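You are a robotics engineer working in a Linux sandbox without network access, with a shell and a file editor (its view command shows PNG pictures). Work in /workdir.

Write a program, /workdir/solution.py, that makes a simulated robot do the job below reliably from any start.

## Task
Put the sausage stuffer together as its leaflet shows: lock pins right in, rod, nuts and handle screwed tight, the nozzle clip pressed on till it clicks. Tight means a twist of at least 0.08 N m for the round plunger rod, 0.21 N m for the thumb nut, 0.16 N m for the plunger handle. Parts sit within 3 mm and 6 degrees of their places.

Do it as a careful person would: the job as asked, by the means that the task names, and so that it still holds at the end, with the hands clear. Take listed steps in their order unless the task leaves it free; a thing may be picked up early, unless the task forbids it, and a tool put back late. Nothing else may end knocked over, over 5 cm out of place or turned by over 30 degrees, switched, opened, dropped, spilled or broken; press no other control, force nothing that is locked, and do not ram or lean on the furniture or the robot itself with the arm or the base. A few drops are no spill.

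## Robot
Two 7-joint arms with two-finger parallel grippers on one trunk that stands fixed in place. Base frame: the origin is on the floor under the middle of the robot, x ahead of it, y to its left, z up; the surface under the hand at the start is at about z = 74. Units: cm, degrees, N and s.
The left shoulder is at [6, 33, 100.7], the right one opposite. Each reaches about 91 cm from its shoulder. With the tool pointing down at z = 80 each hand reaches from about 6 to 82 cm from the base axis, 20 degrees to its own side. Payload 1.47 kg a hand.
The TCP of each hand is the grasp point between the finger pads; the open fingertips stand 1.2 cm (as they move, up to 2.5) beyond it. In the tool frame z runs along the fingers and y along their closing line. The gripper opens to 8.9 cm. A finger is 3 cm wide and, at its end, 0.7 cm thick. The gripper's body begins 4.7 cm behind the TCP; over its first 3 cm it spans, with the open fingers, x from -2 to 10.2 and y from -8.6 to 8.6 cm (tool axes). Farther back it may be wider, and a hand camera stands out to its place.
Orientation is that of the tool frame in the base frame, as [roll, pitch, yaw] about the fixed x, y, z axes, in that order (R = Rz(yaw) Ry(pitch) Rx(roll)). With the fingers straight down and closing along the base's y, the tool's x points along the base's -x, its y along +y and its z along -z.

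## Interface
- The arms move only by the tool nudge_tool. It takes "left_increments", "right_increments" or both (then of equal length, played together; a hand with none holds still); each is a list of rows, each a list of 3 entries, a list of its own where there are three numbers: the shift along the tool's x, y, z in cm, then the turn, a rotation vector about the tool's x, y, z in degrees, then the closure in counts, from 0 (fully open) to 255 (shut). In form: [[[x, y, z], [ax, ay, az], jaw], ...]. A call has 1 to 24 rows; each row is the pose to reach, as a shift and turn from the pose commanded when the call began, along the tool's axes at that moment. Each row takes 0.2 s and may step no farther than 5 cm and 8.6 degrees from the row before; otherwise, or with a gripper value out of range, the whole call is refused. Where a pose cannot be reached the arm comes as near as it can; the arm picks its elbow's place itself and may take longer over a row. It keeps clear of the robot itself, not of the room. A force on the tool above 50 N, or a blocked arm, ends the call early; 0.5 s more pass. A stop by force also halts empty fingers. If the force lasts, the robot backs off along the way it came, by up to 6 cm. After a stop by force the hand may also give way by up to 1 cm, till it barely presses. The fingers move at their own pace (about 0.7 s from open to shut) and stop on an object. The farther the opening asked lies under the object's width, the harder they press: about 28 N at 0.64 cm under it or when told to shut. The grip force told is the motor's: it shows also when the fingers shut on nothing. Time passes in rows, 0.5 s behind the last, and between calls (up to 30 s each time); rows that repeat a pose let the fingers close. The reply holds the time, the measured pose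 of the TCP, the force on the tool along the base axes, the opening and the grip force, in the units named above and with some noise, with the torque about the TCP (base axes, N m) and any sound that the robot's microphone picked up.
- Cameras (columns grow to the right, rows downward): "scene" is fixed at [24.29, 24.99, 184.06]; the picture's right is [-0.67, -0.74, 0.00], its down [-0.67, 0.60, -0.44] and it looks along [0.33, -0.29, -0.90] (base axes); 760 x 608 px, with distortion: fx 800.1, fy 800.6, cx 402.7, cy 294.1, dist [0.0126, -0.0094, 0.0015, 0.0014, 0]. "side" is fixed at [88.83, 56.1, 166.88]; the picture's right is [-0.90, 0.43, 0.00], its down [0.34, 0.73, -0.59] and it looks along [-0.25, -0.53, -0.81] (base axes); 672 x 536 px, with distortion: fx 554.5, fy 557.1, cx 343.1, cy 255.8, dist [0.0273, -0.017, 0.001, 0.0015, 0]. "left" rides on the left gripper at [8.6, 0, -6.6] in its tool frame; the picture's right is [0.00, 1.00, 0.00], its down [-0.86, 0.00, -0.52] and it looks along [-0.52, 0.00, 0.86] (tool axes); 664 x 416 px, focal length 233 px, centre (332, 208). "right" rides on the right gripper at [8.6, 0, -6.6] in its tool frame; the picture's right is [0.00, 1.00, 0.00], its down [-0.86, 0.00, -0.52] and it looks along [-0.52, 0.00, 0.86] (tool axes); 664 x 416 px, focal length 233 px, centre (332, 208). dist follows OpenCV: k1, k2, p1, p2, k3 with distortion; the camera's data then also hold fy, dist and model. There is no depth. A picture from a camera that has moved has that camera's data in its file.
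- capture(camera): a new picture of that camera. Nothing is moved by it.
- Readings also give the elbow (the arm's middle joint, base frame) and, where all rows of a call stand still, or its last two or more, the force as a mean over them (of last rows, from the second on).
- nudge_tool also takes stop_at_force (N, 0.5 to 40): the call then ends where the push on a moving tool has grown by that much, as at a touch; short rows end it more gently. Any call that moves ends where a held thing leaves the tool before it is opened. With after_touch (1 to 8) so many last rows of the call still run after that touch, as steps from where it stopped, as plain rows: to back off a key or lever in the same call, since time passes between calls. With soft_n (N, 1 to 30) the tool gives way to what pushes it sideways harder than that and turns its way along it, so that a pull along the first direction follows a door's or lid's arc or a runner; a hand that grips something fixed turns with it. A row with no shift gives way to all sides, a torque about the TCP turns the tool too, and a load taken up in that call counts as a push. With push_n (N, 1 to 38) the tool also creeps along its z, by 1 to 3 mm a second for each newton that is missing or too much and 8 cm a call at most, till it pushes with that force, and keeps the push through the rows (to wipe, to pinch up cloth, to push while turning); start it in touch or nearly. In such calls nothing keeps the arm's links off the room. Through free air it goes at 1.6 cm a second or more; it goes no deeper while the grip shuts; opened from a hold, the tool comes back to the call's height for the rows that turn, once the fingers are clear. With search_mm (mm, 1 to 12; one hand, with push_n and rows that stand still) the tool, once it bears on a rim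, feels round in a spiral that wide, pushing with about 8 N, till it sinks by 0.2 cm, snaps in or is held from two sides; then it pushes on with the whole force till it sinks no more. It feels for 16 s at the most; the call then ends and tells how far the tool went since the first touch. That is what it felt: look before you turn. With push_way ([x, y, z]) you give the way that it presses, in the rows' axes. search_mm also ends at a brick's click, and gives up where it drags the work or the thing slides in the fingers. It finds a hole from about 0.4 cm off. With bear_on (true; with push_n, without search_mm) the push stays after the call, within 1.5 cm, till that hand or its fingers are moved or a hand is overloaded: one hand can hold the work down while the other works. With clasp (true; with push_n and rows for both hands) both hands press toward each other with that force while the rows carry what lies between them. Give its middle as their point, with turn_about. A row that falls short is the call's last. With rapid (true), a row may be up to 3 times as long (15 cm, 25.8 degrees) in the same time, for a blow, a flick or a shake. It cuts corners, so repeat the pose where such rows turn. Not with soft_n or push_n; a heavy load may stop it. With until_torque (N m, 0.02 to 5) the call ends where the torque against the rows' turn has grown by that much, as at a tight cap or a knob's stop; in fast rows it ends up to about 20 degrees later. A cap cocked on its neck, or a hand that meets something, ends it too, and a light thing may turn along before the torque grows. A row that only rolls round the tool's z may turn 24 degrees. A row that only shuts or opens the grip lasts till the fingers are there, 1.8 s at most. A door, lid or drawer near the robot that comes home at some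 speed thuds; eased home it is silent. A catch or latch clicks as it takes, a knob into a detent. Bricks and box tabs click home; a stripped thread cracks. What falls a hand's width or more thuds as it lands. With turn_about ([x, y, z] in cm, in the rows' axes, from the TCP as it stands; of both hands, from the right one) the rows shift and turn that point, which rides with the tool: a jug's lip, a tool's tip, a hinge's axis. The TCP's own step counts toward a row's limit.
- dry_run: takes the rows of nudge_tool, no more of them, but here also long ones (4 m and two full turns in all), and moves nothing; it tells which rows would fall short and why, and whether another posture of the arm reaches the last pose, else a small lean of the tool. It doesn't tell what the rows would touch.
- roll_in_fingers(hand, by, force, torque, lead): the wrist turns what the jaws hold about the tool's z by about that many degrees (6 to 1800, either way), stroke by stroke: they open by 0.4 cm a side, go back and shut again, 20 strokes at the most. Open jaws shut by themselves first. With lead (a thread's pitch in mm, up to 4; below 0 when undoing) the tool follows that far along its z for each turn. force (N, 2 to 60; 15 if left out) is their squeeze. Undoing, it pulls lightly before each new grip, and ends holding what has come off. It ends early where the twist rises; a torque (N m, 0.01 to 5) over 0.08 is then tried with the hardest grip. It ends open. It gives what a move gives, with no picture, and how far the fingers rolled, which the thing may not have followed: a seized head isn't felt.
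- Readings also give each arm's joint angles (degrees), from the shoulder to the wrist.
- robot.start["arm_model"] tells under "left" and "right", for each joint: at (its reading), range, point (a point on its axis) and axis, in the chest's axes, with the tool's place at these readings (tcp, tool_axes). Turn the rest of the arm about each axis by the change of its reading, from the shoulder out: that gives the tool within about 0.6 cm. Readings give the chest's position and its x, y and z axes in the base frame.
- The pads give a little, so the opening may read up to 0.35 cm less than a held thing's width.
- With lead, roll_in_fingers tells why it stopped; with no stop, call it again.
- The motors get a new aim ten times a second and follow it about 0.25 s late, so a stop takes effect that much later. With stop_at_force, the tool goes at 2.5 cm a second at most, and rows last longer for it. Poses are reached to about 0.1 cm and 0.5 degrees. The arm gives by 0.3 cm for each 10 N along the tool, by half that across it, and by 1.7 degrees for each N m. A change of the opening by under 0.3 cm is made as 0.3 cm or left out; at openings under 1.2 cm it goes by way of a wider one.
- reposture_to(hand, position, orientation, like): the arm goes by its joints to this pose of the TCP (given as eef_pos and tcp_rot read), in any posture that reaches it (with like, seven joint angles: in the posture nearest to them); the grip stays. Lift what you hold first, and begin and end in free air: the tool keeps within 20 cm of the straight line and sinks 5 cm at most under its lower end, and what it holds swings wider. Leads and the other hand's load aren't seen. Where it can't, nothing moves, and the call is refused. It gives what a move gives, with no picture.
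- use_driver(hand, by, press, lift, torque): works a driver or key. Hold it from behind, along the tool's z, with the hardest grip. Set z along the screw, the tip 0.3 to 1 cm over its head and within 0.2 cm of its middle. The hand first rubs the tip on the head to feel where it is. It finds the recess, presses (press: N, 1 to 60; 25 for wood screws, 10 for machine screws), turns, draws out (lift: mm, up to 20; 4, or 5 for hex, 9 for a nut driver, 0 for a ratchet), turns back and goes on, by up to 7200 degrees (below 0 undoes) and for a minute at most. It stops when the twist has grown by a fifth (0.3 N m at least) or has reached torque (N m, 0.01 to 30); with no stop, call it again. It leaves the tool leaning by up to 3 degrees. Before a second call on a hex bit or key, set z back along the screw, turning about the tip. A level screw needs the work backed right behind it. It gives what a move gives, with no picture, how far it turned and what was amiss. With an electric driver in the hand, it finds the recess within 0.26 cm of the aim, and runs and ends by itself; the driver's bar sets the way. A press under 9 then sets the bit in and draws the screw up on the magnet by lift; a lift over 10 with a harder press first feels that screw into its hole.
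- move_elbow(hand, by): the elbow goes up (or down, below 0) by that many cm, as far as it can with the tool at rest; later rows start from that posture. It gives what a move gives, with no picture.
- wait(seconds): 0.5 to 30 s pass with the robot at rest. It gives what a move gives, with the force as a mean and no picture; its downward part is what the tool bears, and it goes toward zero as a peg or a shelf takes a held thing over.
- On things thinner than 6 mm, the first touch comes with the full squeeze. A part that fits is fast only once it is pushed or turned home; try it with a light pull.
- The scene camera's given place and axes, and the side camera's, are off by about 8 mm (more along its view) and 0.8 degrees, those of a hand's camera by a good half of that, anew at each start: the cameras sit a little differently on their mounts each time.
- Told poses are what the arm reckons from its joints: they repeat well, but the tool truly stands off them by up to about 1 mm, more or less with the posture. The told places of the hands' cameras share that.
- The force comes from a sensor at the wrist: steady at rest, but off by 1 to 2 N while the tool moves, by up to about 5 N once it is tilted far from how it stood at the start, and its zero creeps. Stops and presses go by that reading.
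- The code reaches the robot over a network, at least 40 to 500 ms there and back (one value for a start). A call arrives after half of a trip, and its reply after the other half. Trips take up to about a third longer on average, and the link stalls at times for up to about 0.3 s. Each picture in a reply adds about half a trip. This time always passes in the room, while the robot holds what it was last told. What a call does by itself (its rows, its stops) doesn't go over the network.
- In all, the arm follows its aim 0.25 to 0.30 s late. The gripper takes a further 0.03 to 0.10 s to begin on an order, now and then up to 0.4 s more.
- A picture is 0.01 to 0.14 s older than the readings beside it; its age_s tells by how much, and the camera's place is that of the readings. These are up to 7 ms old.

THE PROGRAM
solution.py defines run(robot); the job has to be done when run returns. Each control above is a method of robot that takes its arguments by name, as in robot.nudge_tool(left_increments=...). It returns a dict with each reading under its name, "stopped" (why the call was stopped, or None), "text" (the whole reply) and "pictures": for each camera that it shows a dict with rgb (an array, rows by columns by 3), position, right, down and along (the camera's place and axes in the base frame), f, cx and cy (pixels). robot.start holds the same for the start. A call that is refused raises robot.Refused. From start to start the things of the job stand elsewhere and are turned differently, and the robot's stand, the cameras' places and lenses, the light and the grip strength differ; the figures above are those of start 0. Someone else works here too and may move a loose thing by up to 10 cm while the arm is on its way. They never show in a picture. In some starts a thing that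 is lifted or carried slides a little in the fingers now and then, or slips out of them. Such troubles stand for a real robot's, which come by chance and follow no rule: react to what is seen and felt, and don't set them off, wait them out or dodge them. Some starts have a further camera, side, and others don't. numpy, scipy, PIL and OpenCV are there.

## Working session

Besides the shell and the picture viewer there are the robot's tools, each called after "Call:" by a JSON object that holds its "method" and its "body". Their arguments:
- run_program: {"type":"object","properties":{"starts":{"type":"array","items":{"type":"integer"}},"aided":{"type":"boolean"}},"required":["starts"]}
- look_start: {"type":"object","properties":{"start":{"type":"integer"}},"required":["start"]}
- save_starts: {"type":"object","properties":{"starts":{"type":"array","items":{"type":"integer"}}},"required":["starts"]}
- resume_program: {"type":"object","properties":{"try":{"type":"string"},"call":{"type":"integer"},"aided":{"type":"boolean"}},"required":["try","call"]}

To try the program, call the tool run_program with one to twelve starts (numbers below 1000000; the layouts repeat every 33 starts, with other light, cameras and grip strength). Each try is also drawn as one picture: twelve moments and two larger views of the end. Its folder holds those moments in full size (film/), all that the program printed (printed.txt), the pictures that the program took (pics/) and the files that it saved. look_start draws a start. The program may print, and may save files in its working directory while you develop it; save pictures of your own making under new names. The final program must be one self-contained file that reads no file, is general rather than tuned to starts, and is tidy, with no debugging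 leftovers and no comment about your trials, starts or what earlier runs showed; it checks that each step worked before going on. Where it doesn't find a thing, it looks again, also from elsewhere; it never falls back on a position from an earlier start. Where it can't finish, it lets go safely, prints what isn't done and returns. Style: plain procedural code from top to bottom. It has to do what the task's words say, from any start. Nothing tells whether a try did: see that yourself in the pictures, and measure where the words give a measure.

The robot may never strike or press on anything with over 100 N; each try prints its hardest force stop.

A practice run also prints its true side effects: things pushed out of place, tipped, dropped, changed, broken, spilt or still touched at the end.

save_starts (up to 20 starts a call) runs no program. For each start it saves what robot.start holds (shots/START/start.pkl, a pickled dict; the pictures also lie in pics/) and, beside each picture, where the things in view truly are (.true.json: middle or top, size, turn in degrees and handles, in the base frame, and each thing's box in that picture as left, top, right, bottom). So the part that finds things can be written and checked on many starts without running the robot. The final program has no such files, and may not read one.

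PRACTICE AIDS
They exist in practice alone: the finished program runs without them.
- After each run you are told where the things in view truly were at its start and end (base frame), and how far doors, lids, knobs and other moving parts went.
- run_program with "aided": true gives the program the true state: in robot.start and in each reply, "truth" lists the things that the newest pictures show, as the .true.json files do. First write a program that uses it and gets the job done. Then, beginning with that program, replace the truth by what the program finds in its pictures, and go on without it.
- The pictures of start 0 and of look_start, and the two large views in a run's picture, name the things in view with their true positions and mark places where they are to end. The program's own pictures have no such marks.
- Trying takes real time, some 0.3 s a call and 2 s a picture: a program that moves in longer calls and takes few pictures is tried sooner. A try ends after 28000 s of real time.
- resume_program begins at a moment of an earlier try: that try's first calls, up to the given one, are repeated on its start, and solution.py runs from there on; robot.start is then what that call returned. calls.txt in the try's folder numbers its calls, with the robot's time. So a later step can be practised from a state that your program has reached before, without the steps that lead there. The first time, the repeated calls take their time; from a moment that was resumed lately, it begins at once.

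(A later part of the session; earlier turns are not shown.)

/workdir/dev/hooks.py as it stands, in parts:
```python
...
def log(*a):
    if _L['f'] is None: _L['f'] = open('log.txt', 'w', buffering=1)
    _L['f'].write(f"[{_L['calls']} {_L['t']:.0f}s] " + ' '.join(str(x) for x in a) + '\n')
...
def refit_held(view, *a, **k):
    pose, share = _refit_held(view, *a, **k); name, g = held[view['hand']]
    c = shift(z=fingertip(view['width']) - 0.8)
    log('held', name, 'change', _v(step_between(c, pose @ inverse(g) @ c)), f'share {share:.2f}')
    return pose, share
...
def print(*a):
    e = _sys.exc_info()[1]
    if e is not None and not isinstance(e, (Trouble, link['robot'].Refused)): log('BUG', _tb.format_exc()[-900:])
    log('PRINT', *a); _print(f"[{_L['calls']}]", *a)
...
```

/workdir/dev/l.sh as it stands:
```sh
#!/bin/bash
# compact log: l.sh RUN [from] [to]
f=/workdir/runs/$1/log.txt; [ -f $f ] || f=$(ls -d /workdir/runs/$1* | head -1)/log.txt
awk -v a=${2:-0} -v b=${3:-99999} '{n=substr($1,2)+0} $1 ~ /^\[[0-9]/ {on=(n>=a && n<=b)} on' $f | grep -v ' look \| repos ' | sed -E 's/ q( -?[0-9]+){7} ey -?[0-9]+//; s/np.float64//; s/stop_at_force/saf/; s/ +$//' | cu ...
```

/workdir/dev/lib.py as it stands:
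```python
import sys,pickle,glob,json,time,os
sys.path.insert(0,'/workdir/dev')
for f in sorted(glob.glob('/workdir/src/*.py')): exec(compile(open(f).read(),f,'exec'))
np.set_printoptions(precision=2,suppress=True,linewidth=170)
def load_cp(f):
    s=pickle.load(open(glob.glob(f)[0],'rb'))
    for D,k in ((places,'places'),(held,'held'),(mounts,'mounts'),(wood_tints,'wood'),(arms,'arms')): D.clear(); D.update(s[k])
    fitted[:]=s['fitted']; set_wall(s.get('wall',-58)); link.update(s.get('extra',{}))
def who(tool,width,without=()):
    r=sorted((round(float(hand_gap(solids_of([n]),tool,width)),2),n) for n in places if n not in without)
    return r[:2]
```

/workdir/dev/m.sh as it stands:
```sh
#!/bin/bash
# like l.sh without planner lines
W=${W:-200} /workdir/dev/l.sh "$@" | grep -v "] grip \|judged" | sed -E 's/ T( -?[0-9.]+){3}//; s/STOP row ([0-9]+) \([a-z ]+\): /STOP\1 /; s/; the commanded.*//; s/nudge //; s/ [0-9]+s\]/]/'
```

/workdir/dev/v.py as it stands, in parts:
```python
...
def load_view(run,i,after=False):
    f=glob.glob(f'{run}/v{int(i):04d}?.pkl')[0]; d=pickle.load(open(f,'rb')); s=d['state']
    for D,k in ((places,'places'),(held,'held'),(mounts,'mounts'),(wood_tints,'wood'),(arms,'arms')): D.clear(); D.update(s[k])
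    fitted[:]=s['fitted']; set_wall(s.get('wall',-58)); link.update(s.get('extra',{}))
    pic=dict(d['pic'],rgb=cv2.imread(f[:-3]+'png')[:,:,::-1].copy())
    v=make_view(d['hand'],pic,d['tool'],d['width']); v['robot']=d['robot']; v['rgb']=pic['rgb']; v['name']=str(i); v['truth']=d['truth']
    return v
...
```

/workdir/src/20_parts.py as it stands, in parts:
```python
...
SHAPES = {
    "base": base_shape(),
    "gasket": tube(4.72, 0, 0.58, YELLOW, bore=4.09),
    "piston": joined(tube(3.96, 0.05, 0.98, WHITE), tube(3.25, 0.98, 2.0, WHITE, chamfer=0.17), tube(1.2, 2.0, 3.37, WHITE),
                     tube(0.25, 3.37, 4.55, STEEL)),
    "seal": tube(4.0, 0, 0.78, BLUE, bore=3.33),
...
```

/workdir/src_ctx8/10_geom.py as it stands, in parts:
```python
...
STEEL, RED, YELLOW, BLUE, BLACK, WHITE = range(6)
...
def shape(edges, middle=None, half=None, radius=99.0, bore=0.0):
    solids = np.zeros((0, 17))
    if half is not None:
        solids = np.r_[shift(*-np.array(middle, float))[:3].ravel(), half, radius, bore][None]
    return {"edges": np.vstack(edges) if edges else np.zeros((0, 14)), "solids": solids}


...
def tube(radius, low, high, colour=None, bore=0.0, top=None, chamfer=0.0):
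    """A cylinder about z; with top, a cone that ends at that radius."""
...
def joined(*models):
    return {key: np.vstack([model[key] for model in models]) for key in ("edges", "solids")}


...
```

```bash
cd /workdir && cat > tmp/r2.py <<'EOF'
exec(open('/workdir/dev/v.py').read().split("if __name__")[0])
import re
from multiprocessing import Pool
V=[]
for f in sorted(glob.glob('runs/041_*/log.txt')+glob.glob('runs/038_*/log.txt')):
    run=f[:-8]
    for l in open(f):
        m=re.match(r'\[(\d+) \d+s\] held rod',l)
        if m: v=load_view(run,int(m[1])); V.append((v,dict(places),dict(held),dict(mounts))); break
def ev(kw):
    k=dict(r=0.7,top=11.4,c=0,sr=0.25,st=12.7,sc=0); k.update(kw)
    SHAPES['rod']=joined(tube(k['r'],0,k['top'],STEEL,chamfer=k['c']),tube(k['sr'],k['top'],k['st'],STEEL,chamfer=k['sc'])); R=[]
    for v,P,H,M in V:
        for D,S in ((places,P),(held,H),(mounts,M)): D.clear(); D.update(S)
        R.append((refit_held(v,tries=2)[1],refit_held(v,(0.7,0.02,0.7,0.2,1,0.3),6,1)[1]))
    R=np.array(R); return kw,R.mean(0).round(3),R[:,0].min().round(2),np.sort(R[:,1]-R[:,0])[-4:].round(2)
if __name__=='__main__':
    with Pool(2) as p:
        for r in p.imap(ev,eval(sys.argv[1])): print(*r,flush=True)
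EOF
OMP_NUM_THREADS=1 python3 tmp/r2.py "[{},dict(sr=0.3),dict(sr=0.3,sc=0.08),dict(sr=0.28,sc=0.06),dict(c=0.08),dict(r=0.66),dict(st=12.6),dict(sr=0.22),dict(sr=0.3,sc=0.08,c=0.08),dict(top=11.3),dict(top=11.5)]"; dev/m.sh 041_start13 408 436 | cut -c1-170 | grep -v "^\[[0-9]*\] [lr] "; python3 dev/v.py 041_start13 "411 416" 2 500 crossbar
```

```text
{} [0.64 0.7 ] 0.52 [0.13 0.14 0.14 0.2 ]
{'sr': 0.3} [0.64 0.71] 0.54 [0.12 0.14 0.14 0.16]
{'sr': 0.3, 'sc': 0.08} [0.67 0.74] 0.5 [0.12 0.14 0.16 0.2 ]
{'sr': 0.28, 'sc': 0.06} [0.67 0.72] 0.54 [0.09 0.13 0.17 0.18]
{'c': 0.08} [0.66 0.72] 0.49 [0.12 0.16 0.17 0.2 ]
{'r': 0.66} [0.67 0.73] 0.55 [0.11 0.11 0.11 0.24]
{'st': 12.6} [0.63 0.68] 0.47 [0.09 0.11 0.12 0.14]
{'sr': 0.22} [0.69 0.74] 0.52 [0.11 0.14 0.18 0.24]
{'sr': 0.3, 'sc': 0.08, 'c': 0.08} [0.66 0.76] 0.56 [0.18 0.19 0.2  0.23]
{'top': 11.3} [0.6  0.67] 0.41 [0.15 0.16 0.16 0.21]
{'top': 11.5} [0.62 0.69] 0.46 [0.12 0.12 0.16 0.21]
[411] refit crossbar 64.96 -27.61 74.03 | -0.0 -0.0 8.0 moved 0.85 -0.04 0.01 share 0.50
[411] refit crossbar 65.06 -28.38 74.07 | -0.0 -0.0 8.0 moved 0.96 -0.81 0.04 share 0.53
[416] held crossbar change 0.00 -0.00 0.00 -0.01 0.46 0.13 share 0.54
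[416] held crossbar change -1.02 -0.00 -0.27 -0.01 0.43 0.13 share 0.58
[419] held crossbar change 0.01 0.00 -0.01 -0.00 0.01 -0.04 share 0.53
[419] held crossbar change -1.99 0.00 -0.57 0.01 -0.18 -0.02 share 0.59
[419] machine moved -0.04 0.05 -0.04 0.00 0.00 -0.33 share 0.89
[419] top post 1 56.44 18.46 off seat 0.03 -0.02 share 0.86
[419] top post 2 56.20 2.08 off seat 0.00 -0.00 share 0.00
[421] held crossbar change -0.00 0.00 -0.01 -0.00 -0.16 -0.00 share 0.42
[421] held crossbar change -1.01 0.00 -0.30 -0.01 -0.43 -0.02 share 0.45
[422] lined up crossbar err -0.01 0.06 6.16 -0.01 -0.02 0.22 [('red crossbar', [56.4, 16.0, 98.6], -91.0, 1, [97.8, 99.4])]
[425] PRINT Trouble: the crossbar did not go in.
[425] RECOVER (False,) held ['crossbar'] lost []
[429] held crossbar change 0.00 0.00 -0.00 0.00 0.03 -0.06 share 0.51
[429] held crossbar change -0.99 0.00 -0.29 -0.00 -0.19 -0.05 share 0.56
[429] machine moved -0.07 0.01 0.00 0.00 0.00 -0.14 share 0.88
[429] top post 1 56.41 18.46 off seat 0.05 -0.02 share 0.83
[429] top post 2 56.11 2.08 off seat 0.00 -0.00 share 0.00
[431] held crossbar change -0.01 -0.00 -0.00 -0.00 -0.18 0.02 share 0.43
[431] held crossbar change -1.55 0.00 -0.39 0.02 2.41 -0.36 share 0.45
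[432] lined up crossbar err -0.01 -0.03 6.11 0.04 -0.20 0.26 [('red crossbar', [56.3, 16.2, 98.7], -91.0, 0, [97.9, 99.4])]
[435] PRINT Trouble: the crossbar did not go in.
[435] RECOVER (True,) held ['crossbar'] lost []
```

```bash
cd /workdir && grep -h "refit rod" runs/041_*/log.txt | awk '{print $NF}' | tr '\n' ' '; echo; W=160 dev/m.sh 041_start32 136 208 | grep -v "^\[[0-9]*\] [lr] [0-9]*r j0 "; W=160 dev/m.sh 041_start11 166 196 | grep -v "^\[[0-9]*\] [lr] "; python3 dev/v.py 041_start32 "139 165 170 194" 4 400 rod; cp tmp/a.png tmp/b.png;  python3 dev/v.py 041_start11 "168" 4 400 rod; python3 -c "
import cv2,numpy as np
a,b=cv2.imread('tmp/b.png'),cv2.imread('tmp/a.png'); h=max(a.shape[0],b.shape[0]); cv2.imwrite('tmp/a.png',np.hstack([cv2.copyMakeBorder(x,0,h-x.shape[0],0,0,0) for x in (a,b)]))"
```

```text
1.00 0.89 0.96 0.93 0.00 0.25 0.47 0.31 0.78 0.84 0.86 0.77 0.88 1.00 0.66 0.59 0.60 0.76 0.82 0.73 0.68 0.80 0.81 0.63 0.83 0.66 0.67 0.81 0.87 0.72 0.87 1.00 0.74 0.80 0.87 0.80 0.87 0.59 0.57 0.72 
[137] l 1r j169  34.01 30.97 104.02 | 179.9 0.1 0.1 F 0.2 -1.0 -0.8 w 2.97 0.1
[139] refit rod 74.36 23.18 74.78 | 0.0 -0.0 1.8 moved -0.15 -0.18 0.00 share 0.63
[139] refit rod 74.23 25.53 74.78 | 0.0 0.0 1.8 moved -0.28 2.17 -0.00 share 0.83
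[139] PRINT Trouble: the rod has moved.
[139] RECOVER (False,) held [] lost []
[139] PRINT Trouble: no hand can get at the rod.
[139] RECOVER (True,) held [] lost []
[161] l 1r j169  34.00 31.01 104.00 | 180.0 0.0 0.0 F 0.2 -0.8 -0.4 w 2.97 0.1
[164] refit rod 73.43 25.21 74.78 | 0.0 -0.0 1.8 moved -0.80 -0.32 -0.00 share 0.66
[165] l 1r j169  73.50 23.66 91.07 | -179.9 15.2 -88.2 F 0.1 -0.7 -0.2 w 2.97 0.1
[166] l 8r j169 {'saf': 8} 73.44 24.73 87.37 | -179.8 15.1 -88.2 F 0.0 -0.7 0.1 w 2.97 0.1
[167] l 1r j255  73.44 24.71 87.28 | -179.9 15.1 -88.2 F -0.1 -0.8 -0.4 w 0.0 22.2
[168] l 1r j169  73.45 24.71 87.29 | -179.9 15.1 -88.2 F -0.1 -0.7 -0.2 w 3.0 0.1
[168] PRINT Trouble: the fingers did not close on the rod as they should.
[168] RECOVER (False,) held [] lost []
[169] l 1r j169  73.45 24.72 87.29 | -179.9 15.1 -88.2 F -0.2 -0.8 -0.2 w 3.0 0.0
[170] l 7r j169  73.45 23.36 92.15 | -179.8 15.1 -88.2 F -0.1 -0.6 -0.5 w 3.0 0.0
[170] PRINT Trouble: no hand can get at the rod.
[170] RECOVER (True,) held [] lost []
[190] LOST rod 73.43 25.21 74.78 | 0.0 -0.0 1.8 [('round plunger rod', [74.6, 23.3, 81.1], -89.0, 0, [74.8, 87.5])]
[190] find rod 74.69 23.36 74.75 | -0.0 -0.0 -0.0 cpu 50
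[192] l 1r j169  33.98 31.03 103.96 | 180.0 0.0 0.1 F 0.0 -0.7 -0.3 w 3.03 0.1
[194] refit rod 73.49 23.29 74.75 | -0.0 -0.0 -0.0 moved -1.21 -0.06 0.00 share 0.67
[195] l 1r j169  73.49 23.28 90.94 | 179.9 0.0 -89.8 F -0.3 -0.8 -0.5 w 3.03 0.2
[196] l 8r j169 {'saf': 8} 73.54 23.29 88.74 | -179.3 -0.1 -89.8 F -0.3 -0.5 0.3 w 3.03 0.1  STOP8 force as was a
[196] PRINT Trouble: the fingers met something on their way to the rod.
[196] RECOVER (False,) held [] lost []
[197] l 1r j168  73.49 23.32 88.75 | -179.9 0.2 -89.8 F 0.2 -0.7 2.1 w 3.03 0.3
[198] l 7r j168  73.48 23.31 93.65 | 180.0 0.2 -89.8 F 0.0 -0.7 -0.5 w 3.03 0.1
[199] l 1r j169  73.48 23.31 93.67 | 180.0 0.2 -89.8 F 0.0 -0.7 -0.2 w 3.03 0.1
[202] refit rod 74.62 23.61 74.75 | -0.0 -0.0 -0.0 moved 1.13 0.32 -0.00 share 0.81
[203] l 1r j169  74.59 23.65 90.95 | -179.8 -0.1 90.0 F 0.0 -0.5 -0.4 w 3.03 0.0
[204] l 8r j169 {'saf': 8} 74.63 23.60 86.92 | -179.9 -0.1 90.0 F 0.0 -0.6 0.0 w 3.03 0.2
[205] l 1r j255  74.63 23.60 86.92 | -179.9 -0.1 90.0 F -0.1 -0.7 0.2 w 1.41 28.2
[206] l 9r j255 {'saf': 12} 74.63 23.63 91.47 | -179.9 -0.1 90.0 F 0.0 -0.6 -1.4 w 1.41 28.5
[207] held rod change -0.06 -0.00 -0.01 -0.05 -0.54 -0.00 share 0.71
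[207] held rod change -0.86 -0.02 0.39 -0.12 2.29 0.01 share 0.82
[168] refit rod 73.47 30.55 74.83 | -0.0 -0.0 0.1 moved 0.00 0.00 0.00 share 0.00
[168] refit rod 72.67 32.24 74.83 | -0.0 -0.0 0.1 moved -0.80 1.70 0.00 share 0.25
[168] LOST rod 73.47 30.55 74.83 | -0.0 -0.0 0.1 [('round plunger rod', [73.5, 30.5, 81.1], -90.0, 0, [74.8, 87.5])]
[168] PRINT Trouble: the rod is not where it was.
[168] RECOVER (False,) held [] lost ['rod']
[189] find rod 73.43 30.55 74.79 | -0.0 -0.0 -0.0 cpu 4
[193] refit rod 73.21 30.05 74.79 | -0.0 -0.0 -0.0 moved -0.23 -0.50 -0.00 share 0.47
[193] refit rod 75.24 30.79 74.79 | -0.0 -0.0 -0.0 moved 1.81 0.24 0.00 share 0.31Traceback (most recent call last):
  File "/workdir/dev/v.py", line 41, in <module>
    v=load_view(run,i); T.append(tile(v,items_of(v,names),size,draw=len(a)<7))
  File "/workdir/dev/v.py", line 4, in load_view
    f=glob.glob(f'{run}/v{int(i):04d}?.pkl')[0]; d=pickle.load(open(f,'rb')); s=d['state']
      ~~~~~~~~~~~~~~~~~~~~~~~~~~~~~~~~~~~~~~^^^
IndexError: list index out of range
```

View /workdir/tmp/a.png

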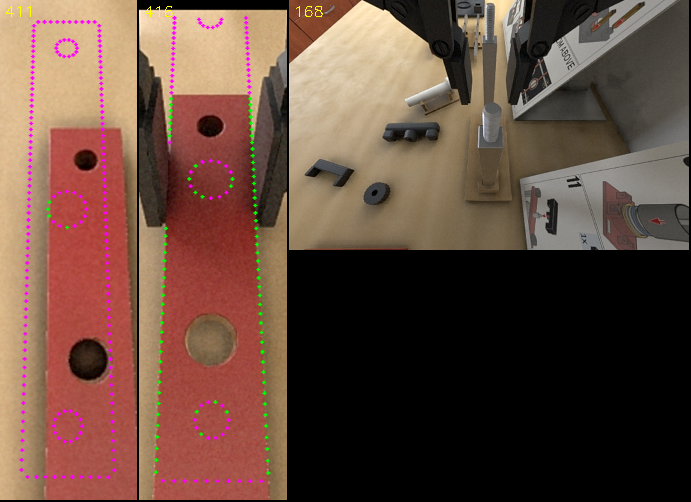

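```bash
cd /workdir && W=150 dev/m.sh 041_start1 622 700 | grep -v "^\[[0-9]*\] [lr] [0-9]*r j0 " | cut -c1-150; grep "LOST" runs/041_*/log.txt | grep -v "handle\|start11.*rod" | cut -c10-230
```

```text
[624] refit nut 2 48.04 27.10 74.03 | -0.0 0.0 0.0 moved 0.01 0.04 -0.00 share 0.99
[625] l 1r j119  48.04 27.15 81.00 | 179.9 0.1 -29.9 F -0.1 -0.2 0.4 w 4.76 0.0
[626] l 8r j119 {'saf': 8} 48.05 27.14 76.96 | 179.9 0.1 -29.9 F -0.1 0.0 0.2 w 4.76 0.0
[627] l 1r j255  48.04 27.14 76.97 | 179.9 0.0 -29.9 F 0.0 0.1 0.2 w 3.0 28.2
[628] l 4r j255 {'saf': 12} 48.10 27.12 78.99 | 179.9 0.0 -29.9 F 0.0 0.0 0.0 w 3.0 27.8
[629] held nut 2 change -0.03 -0.00 -0.01 0.00 -0.23 -0.00 share 0.67
[629] held nut 2 change -0.04 -0.00 -0.01 0.02 -1.65 0.00 share 0.67
[631] LOST nut 2 55.54 10.19 100.40 | 0.1 0.2 -33.6 [('thumb nut', [48.2, 27.1, 76.9], -83.0, 0, [76.0, 77.8]), ('thumb nut', [59.9, 11.8, 94.3]
[631] PRINT Trouble: the nut 2 slipped out of the fingers.
[631] RECOVER (False,) held [] lost ['nut 2']
[632] l 1r j221  55.94 11.09 103.13 | -179.9 0.2 -62.5 F -0.5 -0.4 0.3 w 1.2 0.1
[633] l 7r j221  55.89 11.10 108.12 | -179.9 0.2 -62.5 F -0.2 0.0 0.0 w 1.2 0.0
[652] find nut 2 48.65 24.37 75.79 | -180.0 -0.0 -180.0 cpu 11
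[654] l 1r j119  34.01 31.04 103.98 | -179.7 -0.1 0.1 F -0.3 0.1 0.2 w 4.8 0.0
[656] refit nut 2 48.63 24.28 75.78 | -180.0 0.0 -180.0 moved -0.02 -0.09 -0.00 share 0.90
[657] l 1r j119  48.60 24.25 80.65 | -179.9 -0.1 60.1 F -0.3 -0.1 0.3 w 4.8 0.1
[658] l 8r j119 {'saf': 8} 48.65 24.28 76.65 | -179.9 -0.1 60.1 F -0.3 0.0 0.0 w 4.8 0.1
[659] l 1r j255  48.63 24.29 76.64 | -179.9 -0.1 60.1 F -0.3 -0.1 0.2 w 2.88 28.3
[660] l 4r j255 {'saf': 12} 48.68 24.28 78.66 | -179.9 -0.1 60.1 F -0.3 0.0 0.1 w 2.88 27.7
[661] held nut 2 change 0.01 -0.00 0.02 0.00 0.08 0.00 share 0.77
[661] held nut 2 change -0.03 -0.01 0.05 -0.03 0.54 0.00 share 0.79
[664] held nut 2 change -0.00 -0.00 0.01 -0.00 0.02 0.00 share 0.77
[664] held nut 2 change -0.05 -0.01 0.06 -0.05 0.16 0.00 share 0.78
[665] l 3r j255 {'saf': 5} 36.01 3.06 77.29 | -179.9 -0.1 60.0 F -0.3 -0.1 0.1 w 2.88 27.8
[666] l 5r j255 {'saf': 3} 36.05 3.06 76.64 | -179.9 -0.1 60.0 F -0.6 0.0 0.4 w 2.88 28.5  STOP5 force
[667] l 1r j138  36.05 3.06 76.64 | -179.9 -0.1 60.0 F -0.4 -0.1 0.2 w 4.08 0.1
[668] l 7r j138  36.03 3.05 81.55 | -179.9 -0.1 60.1 F -0.5 0.5 0.0 w 4.08 0.0
[669] refit nut 2 36.13 3.11 75.77 | 180.0 0.0 -180.0 moved 0.13 0.11 -0.00 share 0.90
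[670] l 1r j119  35.98 3.04 81.60 | -179.9 -0.1 60.0 F -0.2 -0.5 0.0 w 4.68 0.0
[672] refit nut 2 36.01 3.14 75.77 | -180.0 0.0 -180.0 moved -0.12 0.02 -0.00 share 0.90
[673] l 1r j119  36.03 3.16 80.62 | -179.8 -0.1 -29.9 F -0.2 -0.2 0.2 w 4.68 0.1
[674] l 8r j119 {'saf': 8} 36.00 3.19 76.63 | -179.9 -0.1 -29.9 F -0.4 -0.2 0.0 w 4.68 0.1
[675] l 1r j255  35.97 3.17 76.65 | -179.9 -0.1 -29.9 F -0.3 0.0 0.1 w 3.0 28.3
[676] l 4r j255 {'saf': 12} 35.97 3.16 78.60 | -179.9 -0.1 -29.9 F -0.3 -0.3 -0.3 w 3.0 28.1
[677] held nut 2 change -0.01 -0.00 0.00 -0.00 0.01 -0.00 share 0.62
[677] held nut 2 change 0.15 -0.00 -0.22 -0.02 -0.95 -0.00 share 0.54
[679] held nut 2 change -0.00 -0.00 0.00 -0.00 0.01 -0.00 share 0.69
[679] held nut 2 change -0.03 -0.01 0.04 0.00 0.41 -0.00 share 0.68
[680] l 3r j255 {'saf': 5} 35.92 6.04 77.26 | -179.9 -0.1 -29.9 F -0.3 0.0 -0.3 w 3.0 27.8
[681] l 5r j255 {'saf': 3} 35.96 6.03 76.65 | -179.9 -0.1 -29.9 F -0.2 -0.1 0.6 w 3.0 27.6  STOP5 forc
[682] l 1r j134  35.96 6.03 76.65 | -179.9 -0.1 -29.9 F -0.1 -0.1 0.1 w 4.2 0.1
[683] l 7r j134  35.94 6.05 81.68 | -179.9 -0.1 -29.9 F -0.3 -0.2 0.1 w 4.2 0.1
[684] refit nut 2 35.99 6.02 75.77 | -180.0 0.0 -180.0 moved -0.01 0.02 -0.00 share 0.89
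[685] l 1r j119  35.95 6.04 81.66 | -179.9 -0.1 -29.9 F -0.4 -0.2 0.2 w 4.68 0.0
[687] refit nut 2 36.01 5.98 75.77 | -180.0 0.0 -180.0 moved 0.02 -0.04 -0.00 share 0.90
[688] l 1r j119  35.99 6.02 80.64 | -179.9 -0.1 29.8 F -0.2 -0.2 0.2 w 4.68 0.0
[689] l 8r j119 {'saf': 8} 36.03 5.97 76.63 | -179.9 -0.1 29.8 F -0.1 0.0 0.0 w 4.68 0.2
[690] l 1r j255  36.03 5.97 76.65 | -179.9 -0.1 29.8 F -0.3 0.0 0.1 w 2.88 28.2
[691] l 4r j255 {'saf': 12} 36.00 5.96 78.61 | -179.9 -0.1 29.8 F -0.5 -0.3 -0.2 w 2.88 27.4
[692] held nut 2 change -0.01 -0.00 -0.00 -0.00 -0.07 0.00 share 0.82
[694] held nut 2 change -0.00 -0.00 0.00 -0.00 -0.02 0.00 share 0.79
[694] held nut 2 change -0.02 -0.00 0.02 -0.03 -0.10 0.00 share 0.79
[695] l 3r j255 {'saf': 5} 36.05 3.03 77.20 | -179.9 -0.1 29.9 F -0.3 0.1 0.0 w 2.88 27.6
[696] l 5r j255 {'saf': 3} 36.08 2.99 76.64 | -179.9 -0.1 29.9 F -0.2 0.1 -0.1 w 2.88 27.8  STOP5 for
[697] l 1r j138  36.08 2.99 76.63 | -179.9 -0.1 29.9 F -0.3 -0.1 0.1 w 4.08 0.1
[698] l 7r j138  36.04 2.98 81.69 | 180.0 -0.1 29.9 F 0.1 -0.1 -0.2 w 4.08 0.0
[699] refit nut 2 36.06 3.01 75.77 | -180.0 0.0 -180.0 moved 0.06 0.01 -0.00 share 0.90
[700] l 1r j119  36.03 3.00 81.64 | -179.9 -0.1 29.9 F -0.5 -0.2 0.1 w 4.68 0.1
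start1/log.txt:[44 126s] LOST gasket 35.92 -9.02 76.45 | -0.1 -0.2 -0.0 [('yellow gasket', [47.2, -8.3, 77.6], -97.0, 1, [77.2, 78.0])]
start1/log.txt:[345 625s] LOST post 2 55.01 15.88 106.10 | 0.7 -0.2 -91.0 [('square post', [72.8, 38.3, 84.3], -97.0, 0, [74.8, 93.9]), ('square post', [71.5, 28.4, 84.9], -97.0, 0, [75.3, 94.4])]
start1/log.txt:[366 663s] LOST pin 1 49.95 19.78 74.87 | 0.0 0.0 -14.7 [('lock pin', [49.7, 20.5, 74.8], -74.0, 90, [74.0, 75.6]), ('lock pin', [36.0, 6.0, 74.8], -118.0, 90, [74.0, 75.6])]
start1/log.txt:[503 945s] LOST crossbar 63.41 -21.41 82.20 | 0.3 -0.7 7.0 [('red crossbar', [63.1, -21.6, 76.7], 97.0, 0, [76.0, 77.4])]
start1/log.txt:[631 1196s] LOST nut 2 55.54 10.19 100.40 | 0.1 0.2 -33.6 [('thumb nut', [48.2, 27.1, 76.9], -83.0, 0, [76.0, 77.8]), ('thumb nut', [59.9, 11.8, 94.3], 154.0, 0, [93.4, 95.2])]
start1/log.txt:[848 1881s] LOST nut 2 36.33 2.92 76.30 | 179.9 -3.7 179.9 [('thumb nut', [36.0, 3.0, 74.9], 108.0, 180, [74.0, 75.8]), ('thumb nut', [59.9, 11.8, 94.3], 154.0, 0, [93.4, 95.2])]
start13/log.txt:[465 1048s] LOST nozzle 98.94 33.67 75.83 | 0.0 -6.0 -6.1 [('white nozzle', [62.0, 43.4, 76.8], -87.0, 90, [74.9, 78.7]), ('nozzle clip', [56.9, 29.9, 74.7], 171.0, 90, [74.0, 75.4])]
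start15/log.txt:[42 124s] LOST crossbar 63.03 -13.75 76.01 | 0.1 -0.2 5.3 [('red crossbar', [63.0, -13.8, 74.7], -85.0, 0, [74.0, 75.4])]
start15/log.txt:[126 307s] LOST base 59.38 1.97 74.07 | 0.0 -0.0 -10.3 [('stuffer base', [59.4, 2.3, 77.7], -100.0, 0, [74.0, 81.4])]
start15/log.txt:[247 537s] LOST rod 59.48 1.81 85.37 | -2.8 -0.2 -138.2 [('round plunger rod', [59.6, 2.4, 93.8], 37.0, 3, [87.4, 100.1])]
start3/log.txt:[454 987s] LOST nut 1 46.47 -1.40 73.98 | -0.0 0.0 0.0 [('thumb nut', [39.0, -9.1, 74.9], 130.0, 0, [74.0, 75.8]), ('thumb nut', [48.5, 7.3, 74.9], -28.0, 0, [74.0, 75.8])]
start32/log.txt:[190 502s] LOST rod 73.43 25.21 74.78 | 0.0 -0.0 1.8 [('round plunger rod', [74.6, 23.3, 81.1], -89.0, 0, [74.8, 87.5])]
start5/log.txt:[122 270s] LOST piston 73.56 -30.93 81.87 | 0.0 0.0 -0.0 [('white piston', [73.6, -31.0, 78.3], 31.0, 0, [76.0, 80.6])]
start5/log.txt:[844 1755s] LOST clip 42.00 -6.00 75.39 | 0.0 0.0 120.0 [('nozzle clip', [42.9, -7.8, 74.7], -150.0, 90, [74.0, 75.4])]
```

```bash
cd /workdir && W=170 dev/m.sh 041_start15 226 272 | cut -c1-170 | grep -v "j0 "; W=170 dev/m.sh 041_start15 118 127; ls runs/041_start15/film | tail -4; python3 -c "
import cv2,glob
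a=cv2.imread('runs/041_start15/film.png'); print(a.shape); h=a.shape[0]; cv2.imwrite('tmp/a.png',a[int(h*0.55):])"
```

```text
[226] held rod change -0.18 -0.00 -0.05 -0.01 0.44 0.00 share 0.62
[226] held rod change -0.88 0.02 0.50 0.36 2.71 -0.04 share 0.83
[228] r 1r j129  34.03 -27.00 103.99 | -179.9 0.1 -0.2 F 0.3 -0.5 -0.8 w 4.4 0.1
[231] refit piston 59.28 2.23 81.42 | -0.0 -0.0 -7.9 moved 0.17 0.08 -0.01 share 0.69
[232] r 1r j129  55.38 -0.76 86.73 | 179.9 75.2 -142.7 F 0.3 -0.7 -0.4 w 4.4 0.0
[233] r 8r j129 {'saf': 8} 58.46 1.57 85.68 | 179.9 75.1 -142.8 F 0.5 -0.6 -0.1 w 4.4 0.1
[234] r 1r j255  58.44 1.57 85.69 | 179.9 75.1 -142.7 F 0.4 -0.7 -0.1 w 2.31 27.9
[236] held rod change -0.00 -0.00 0.00 0.04 0.00 0.05 share 0.92
[236] machine moved 0.05 0.02 -0.02 -0.00 -0.00 0.06 share 0.93
[236] top piston 59.16 2.06 off seat 0.03 -0.06 share 0.65
[237] l 2r j255 {'saf': 5} 59.94 2.74 99.54 | 179.6 2.8 36.9 F 0.4 0.4 -1.3 w 1.41 28.1
[238] held rod change -0.01 -0.00 0.00 -0.04 -0.04 0.02 share 0.91
[238] top piston 59.16 2.11 off seat 0.03 -0.01 share 0.69
[239] l 1r j255 {'saf': 5} 59.94 2.74 99.50 | 179.6 2.8 36.9 F 0.4 0.3 -1.1 w 1.41 27.5
[239] lined up rod err -0.01 0.07 2.03 0.13 0.04 -0.30 [('round plunger rod', [59.6, 2.4, 93.8], 37.0, 3, [87.4, 100.1])]
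[240] l 2r j255 {'saf': 8} 60.24 2.36 99.26 | 179.6 2.8 36.9 F 0.2 0.3 -0.9 w 1.41 28.0
[241] l 11r j255 {'saf': 4} 60.29 2.36 99.08 | 179.6 2.8 36.9 F 0.2 0.6 0.7 w 1.41 27.7  STOP5 force as was asked; the com
[242] l 2r j255 {'saf': 8} 60.00 2.82 99.16 | 179.6 2.8 37.5 F 0.4 0.0 -1.1 w 1.41 27.7
[243] l 11r j255 {'saf': 4} 60.02 2.81 98.11 | 179.6 2.8 37.4 F 0.4 0.3 0.9 w 1.41 27.7  STOP11 force as was asked; the co
[243] THREAD rod -0.01 -0.04 0.64 0.13 0.04 0.20
[244] l 1r j177  60.02 2.81 98.11 | 179.6 2.8 37.4 F 0.3 0.2 0.7 w 2.73 0.1
[245] l 5r j177  59.93 2.81 98.11 | -177.4 0.2 131.9 F 0.3 0.1 0.3 w 2.73 0.0
[246] l 2r j177 {'saf': 8} 59.19 2.14 98.07 | 179.8 -0.1 131.8 F 0.2 0.0 0.4 w 2.73 0.1
[247] l 1r j255  59.20 2.13 98.06 | 179.8 -0.1 131.8 F 0.2 0.1 0.4 w 0.0 21.6
[247] LOST rod 59.48 1.81 85.37 | -2.8 -0.2 -138.2 [('round plunger rod', [59.6, 2.4, 93.8], 37.0, 3, [87.4, 100.1])]
[247] PRINT Trouble: the rod slipped out of the fingers.
[247] RECOVER (False,) held [] lost ['rod']
[248] l 1r j221  59.20 2.14 98.06 | 179.8 -0.1 131.8 F 0.2 0.0 0.3 w 1.21 0.1
[249] l 7r j221  59.12 2.12 103.16 | 179.8 -0.1 131.8 F 0.5 0.2 0.2 w 1.21 0.1
[250] r 1r j154  58.45 1.57 85.69 | 179.9 75.1 -142.8 F 0.3 -0.7 0.0 w 3.56 0.1
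[251] r 7r j154  54.58 -1.38 86.99 | 180.0 75.2 -142.7 F 0.6 -0.5 0.0 w 3.56 0.1
[272] find rod 77.20 -3.87 74.73 | -81.6 90.0 0.0 cpu 43
[272] PRINT Trouble: no hand can get at the rod.
[272] RECOVER (True,) held [] lost []
[119] refit base 68.20 9.35 74.09 | 0.0 0.0 -6.2 moved 0.02 -0.13 0.05 share 0.90
[120] l 1r j0  68.23 9.42 85.79 | -179.9 0.2 98.6 F 0.2 0.2 0.3 w 8.89 0.0
[121] l 8r j0 {'saf': 8} 68.14 9.33 81.79 | -179.9 0.2 98.6 F 0.1 0.0 0.3 w 8.89 0.0
[122] l 1r j255  68.24 9.31 81.87 | -179.8 0.0 98.5 F -0.3 -2.1 0.3 w 7.96 27.7
[123] l 22r j255  59.87 1.27 81.69 | 179.8 -0.7 105.2 F 11.7 7.2 -2.8 w 7.92 26.8
[124] l 1r j0  59.76 1.20 81.67 | 179.8 -0.6 105.3 F 0.0 0.2 0.2 w 8.89 0.0
[125] l 7r j0  59.05 -0.05 86.82 | 180.0 -0.1 104.8 F 0.0 -0.1 0.2 w 8.89 0.1
[126] refit base 59.38 1.97 74.07 | 0.0 -0.0 -10.3 moved -0.47 0.57 0.03 share 0.50
[126] LOST base 59.38 1.97 74.07 | 0.0 -0.0 -10.3 [('stuffer base', [59.4, 2.3, 77.7], -100.0, 0, [74.0, 81.4])]
[126] PRINT Trouble: the base is not where it was slid to.
[126] RECOVER (True,) held [] lost ['base']
[127] l 1r j0  59.05 -0.05 86.80 | 180.0 -0.2 104.8 F 0.1 -0.1 0.3 w 8.89 0.1
08_439s.png
09_544s.png
10_708s.png
11_856s.png
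(1000, 1280, 3)
```

View /workdir/tmp/a.png

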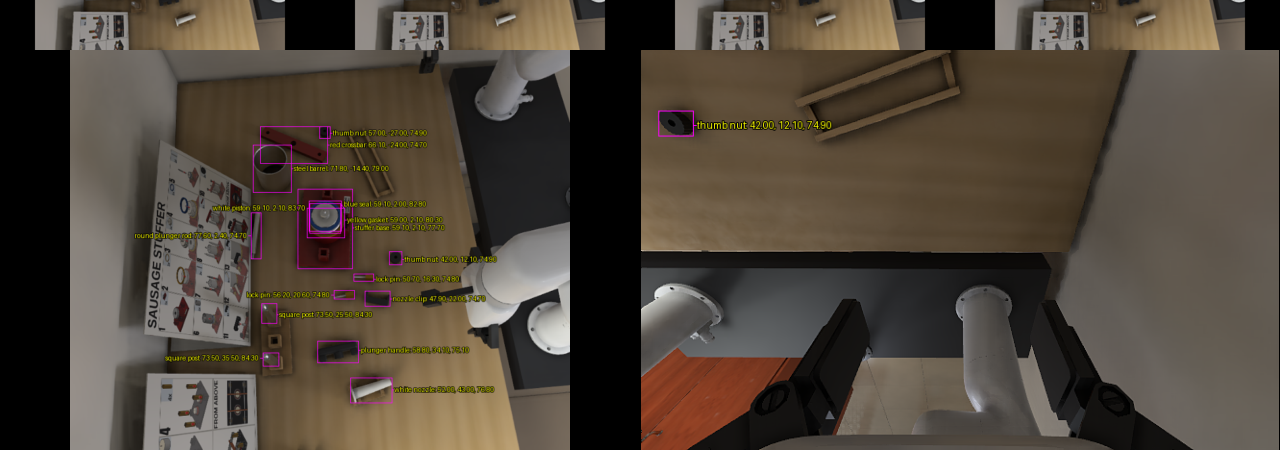

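```bash
cd /workdir && python3 - <<'EOF'
import glob,re
R={}
for f in sorted(glob.glob('runs/041_*/log.txt')):
    z=[]
    for l in open(f):
        if 'lined up' in l: z=[]
        m=re.search(r"nudge . \d+r j255 \{'stop_at_force': 4\} \S+ \S+ (\S+)",l)
        if m: z.append(float(m[1]))
        m=re.search(r'THREAD (\w+)( \d)? (\S+) (\S+) (\S+)',l)
        if m: R.setdefault(m[1],[]).append(f"{max(z)-z[-1]:.2f}/{m[5]}"+(f"({len(z)})" if len(z)>2 else ''))
for k in R: print(k,*R[k])
EOF
grep -h "pressed, short" runs/041_*/log.txt | awk '{print $NF}' | tr '\n' ' '; echo; grep -h "inserted" runs/041_*/log.txt | awk '{k=$4; o=($5~/^[12]$/)?6:5; a[k]=a[k] sprintf(" (%.1f %.1f %.1f)",$o,$(o+1),$(o+2))} END{for(k in a) if (k=="pin"||k=="post"||k=="nozzle"||k=="clip") print k,a[k]}'; grep -h TIGHT runs/041_*/log.txt | awk '{print $4,$(NF-1)}' | sort | uniq -c;  W=170 dev/m.sh 041_start5 310 322 | cut -c1-220; W=150 dev/m.sh 041_start11 372 392 | cut -c1-150| grep -v "j0 "
```

```text
rod 0.49/0.20 0.49/0.26 0.59/0.64 0.48/0.21 0.56/0.67 0.97/0.64 0.54/0.68(4) 0.58/0.70(7) 0.61/0.60 0.55/0.65 0.58/0.57 0.56/0.56
nut 0.44/0.83 0.45/0.83 0.46/0.82 0.42/0.80 0.48/0.78 0.46/0.76 0.44/0.79 0.49/0.81(6) 0.44/0.84 0.44/0.79 0.49/0.77 0.45/0.76 0.51/0.61(6) 0.41/0.87 0.43/0.81 0.44/0.85 0.46/0.75 0.46/0.82 0.46/0.84 0.47/0.87 0.42/0.81
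handle 0.77/0.80 0.74/0.85(4) 0.79/0.53 0.76/0.59 0.74/0.81 0.74/0.70 0.78/0.82 0.79/0.81(4)
0.08 1.27 0.79 -0.01 0.05 -0.01 1.19 1.09 0.77 0.73 -0.19 0.03 0.05 -0.01 -0.14 -0.22 0.88 -0.11 0.08 -0.16 0.02 -0.01 -0.09 -0.18 -0.55 0.1 -0.07 -0.01 1.09 -0.08 -0.21 0.77 -0.03 -0.01 -0.13 -0.23 0.03 0.14 -0.05 -0.14 0.04 -0.01 -0.24 
clip  (0.0 0.0 0.4) (0.0 -0.0 0.2) (-0.1 0.0 0.3) (-0.0 -0.0 0.2) (0.0 -0.0 0.3) (-0.0 -0.1 -0.0) (0.0 -0.1 0.0) (0.0 0.0 -0.1)
pin  (0.0 0.0 0.0) (0.0 -0.0 -0.0) (-0.0 0.1 -0.0) (-0.1 0.0 -0.1) (0.0 -0.0 -0.0) (0.1 -0.0 0.0) (-0.0 0.0 -0.0) (0.0 0.0 -0.1) (-0.0 -0.1 -0.1) (-0.0 -0.1 -0.0) (1.4 -0.1 -0.1) (-0.0 -0.0 -0.0) (-0.2 0.8 1.4) (1.1 -0.1 -0.3) (0.1 -0.0 -0.1) (-0.2 -0.1 -0.1) (-0.1 0.0 -0.0) (1.1 -0.1 0.2) (0.0 -0.0 -0.1) (0.8 -0.2 -0.4) (-0.3 0.1 -0.1) (-0.0 -0.0 -0.1)
nozzle  (0.0 0.1 -0.0) (0.0 -0.0 0.0) (0.0 -0.0 -0.0) (-0.0 -0.0 -0.1) (0.1 0.1 -0.1) (0.0 -0.1 -0.0) (0.0 -0.0 -0.0) (0.1 0.0 -0.0)
post  (0.1 -0.0 0.1) (-0.0 0.1 0.0) (0.0 -0.0 0.1) (-0.2 0.1 0.2) (0.1 -0.0 0.2) (-0.0 0.0 0.1) (-0.0 0.1 0.0) (0.1 0.1 -0.0) (-0.0 -0.0 0.1) (-0.0 0.0 0.1) (-0.0 -0.0 0.1) (0.1 0.0 0.1) (0.1 -0.0 0.1) (-0.0 0.0 0.0) (0.0 -0.0 0.2) (0.0 -0.0 0.0) (0.0 0.0 0.1) (-0.0 -0.0 0.1) (-0.0 -0.0 0.0) (0.0 0.0 0.0) (-0.1 -0.0 -0.0) (0.0 -0.1 0.8)
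      8 handle True
      1 nut False
     21 nut True
      8 rod False
     11 rod True
[310] l 8r j175 {'saf': 8} 71.35 36.16 91.09 | -179.9 15.0 -86.1 F 0.2 0.0 -0.1 w 2.64 0.1
[311] l 1r j255  71.34 36.15 91.08 | 180.0 15.0 -86.2 F 0.2 0.0 -0.1 w 1.4 27.5
[312] l 9r j255 {'saf': 12} 71.36 36.13 95.58 | 180.0 15.0 -86.2 F 0.5 0.2 -2.6 w 0.76 27.8
[313] held post 1 change -0.02 -0.01 -0.00 0.15 -0.36 -0.29 share 0.87
[316] held post 1 change -0.00 -0.00 0.00 -0.02 0.03 0.01 share 0.13
[316] held post 1 change 0.27 0.09 1.53 -3.53 4.37 6.37 share 0.88
[316] PRINT Trouble: the post 1 has slid in the fingers.
[316] RECOVER (False,) held ['post 1'] lost []
[317] l 5r j255 {'saf': 8} 57.15 15.80 98.97 | 178.3 15.0 93.1 F 0.0 -0.2 -2.9 w 0.76 28.0
[319] held post 1 change -0.02 0.00 -0.00 -0.03 -0.14 0.06 share 0.20
[319] held post 1 change 0.33 0.00 0.94 3.13 -0.44 -4.96 share 0.90
[319] PRINT Trouble: the post 1 has slid in the fingers.
[319] RECOVER (True,) held ['post 1'] lost []
[320] l 2r j255 {'saf': 12} 57.15 16.16 99.41 | -174.8 18.6 100.0 F 0.2 -0.2 -2.8 w 0.76 27.6
[376] l 18r j255 {'saf': 8} 49.81 15.20 79.10 | 179.7 24.5 -179.5 F -0.2 0.5 1.0 w 0.0 22.1  STOP13 for
[377] l 3r j255  47.98 15.17 80.71 | -180.0 25.4 -179.4 F 0.5 -0.1 0.3 w 0.0 22.2
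[377] pressed, short 1.19
[379] l 19r j255 {'saf': 14} 49.91 15.16 79.38 | 179.9 25.0 -179.4 F -0.6 0.1 1.3 w 0.0 22.9  STOP14 fo
[380] l 4r j255  48.06 15.20 81.09 | 179.9 25.0 -179.4 F 0.5 -0.1 0.2 w 0.0 22.6
[380] pressed, short 1.09
[382] l 19r j255 {'saf': 14} 50.23 15.29 78.80 | 179.8 24.9 -179.4 F -1.4 1.2 1.3 w 0.0 22.7  STOP17 fo
[383] l 4r j255  48.03 15.06 80.49 | -179.7 25.1 -179.3 F 0.3 0.0 0.3 w 0.0 22.7
[383] pressed, short 0.77
[383] PRINT Trouble: the pin 1 does not go right in.
[383] RECOVER (False,) held [] lost []
```

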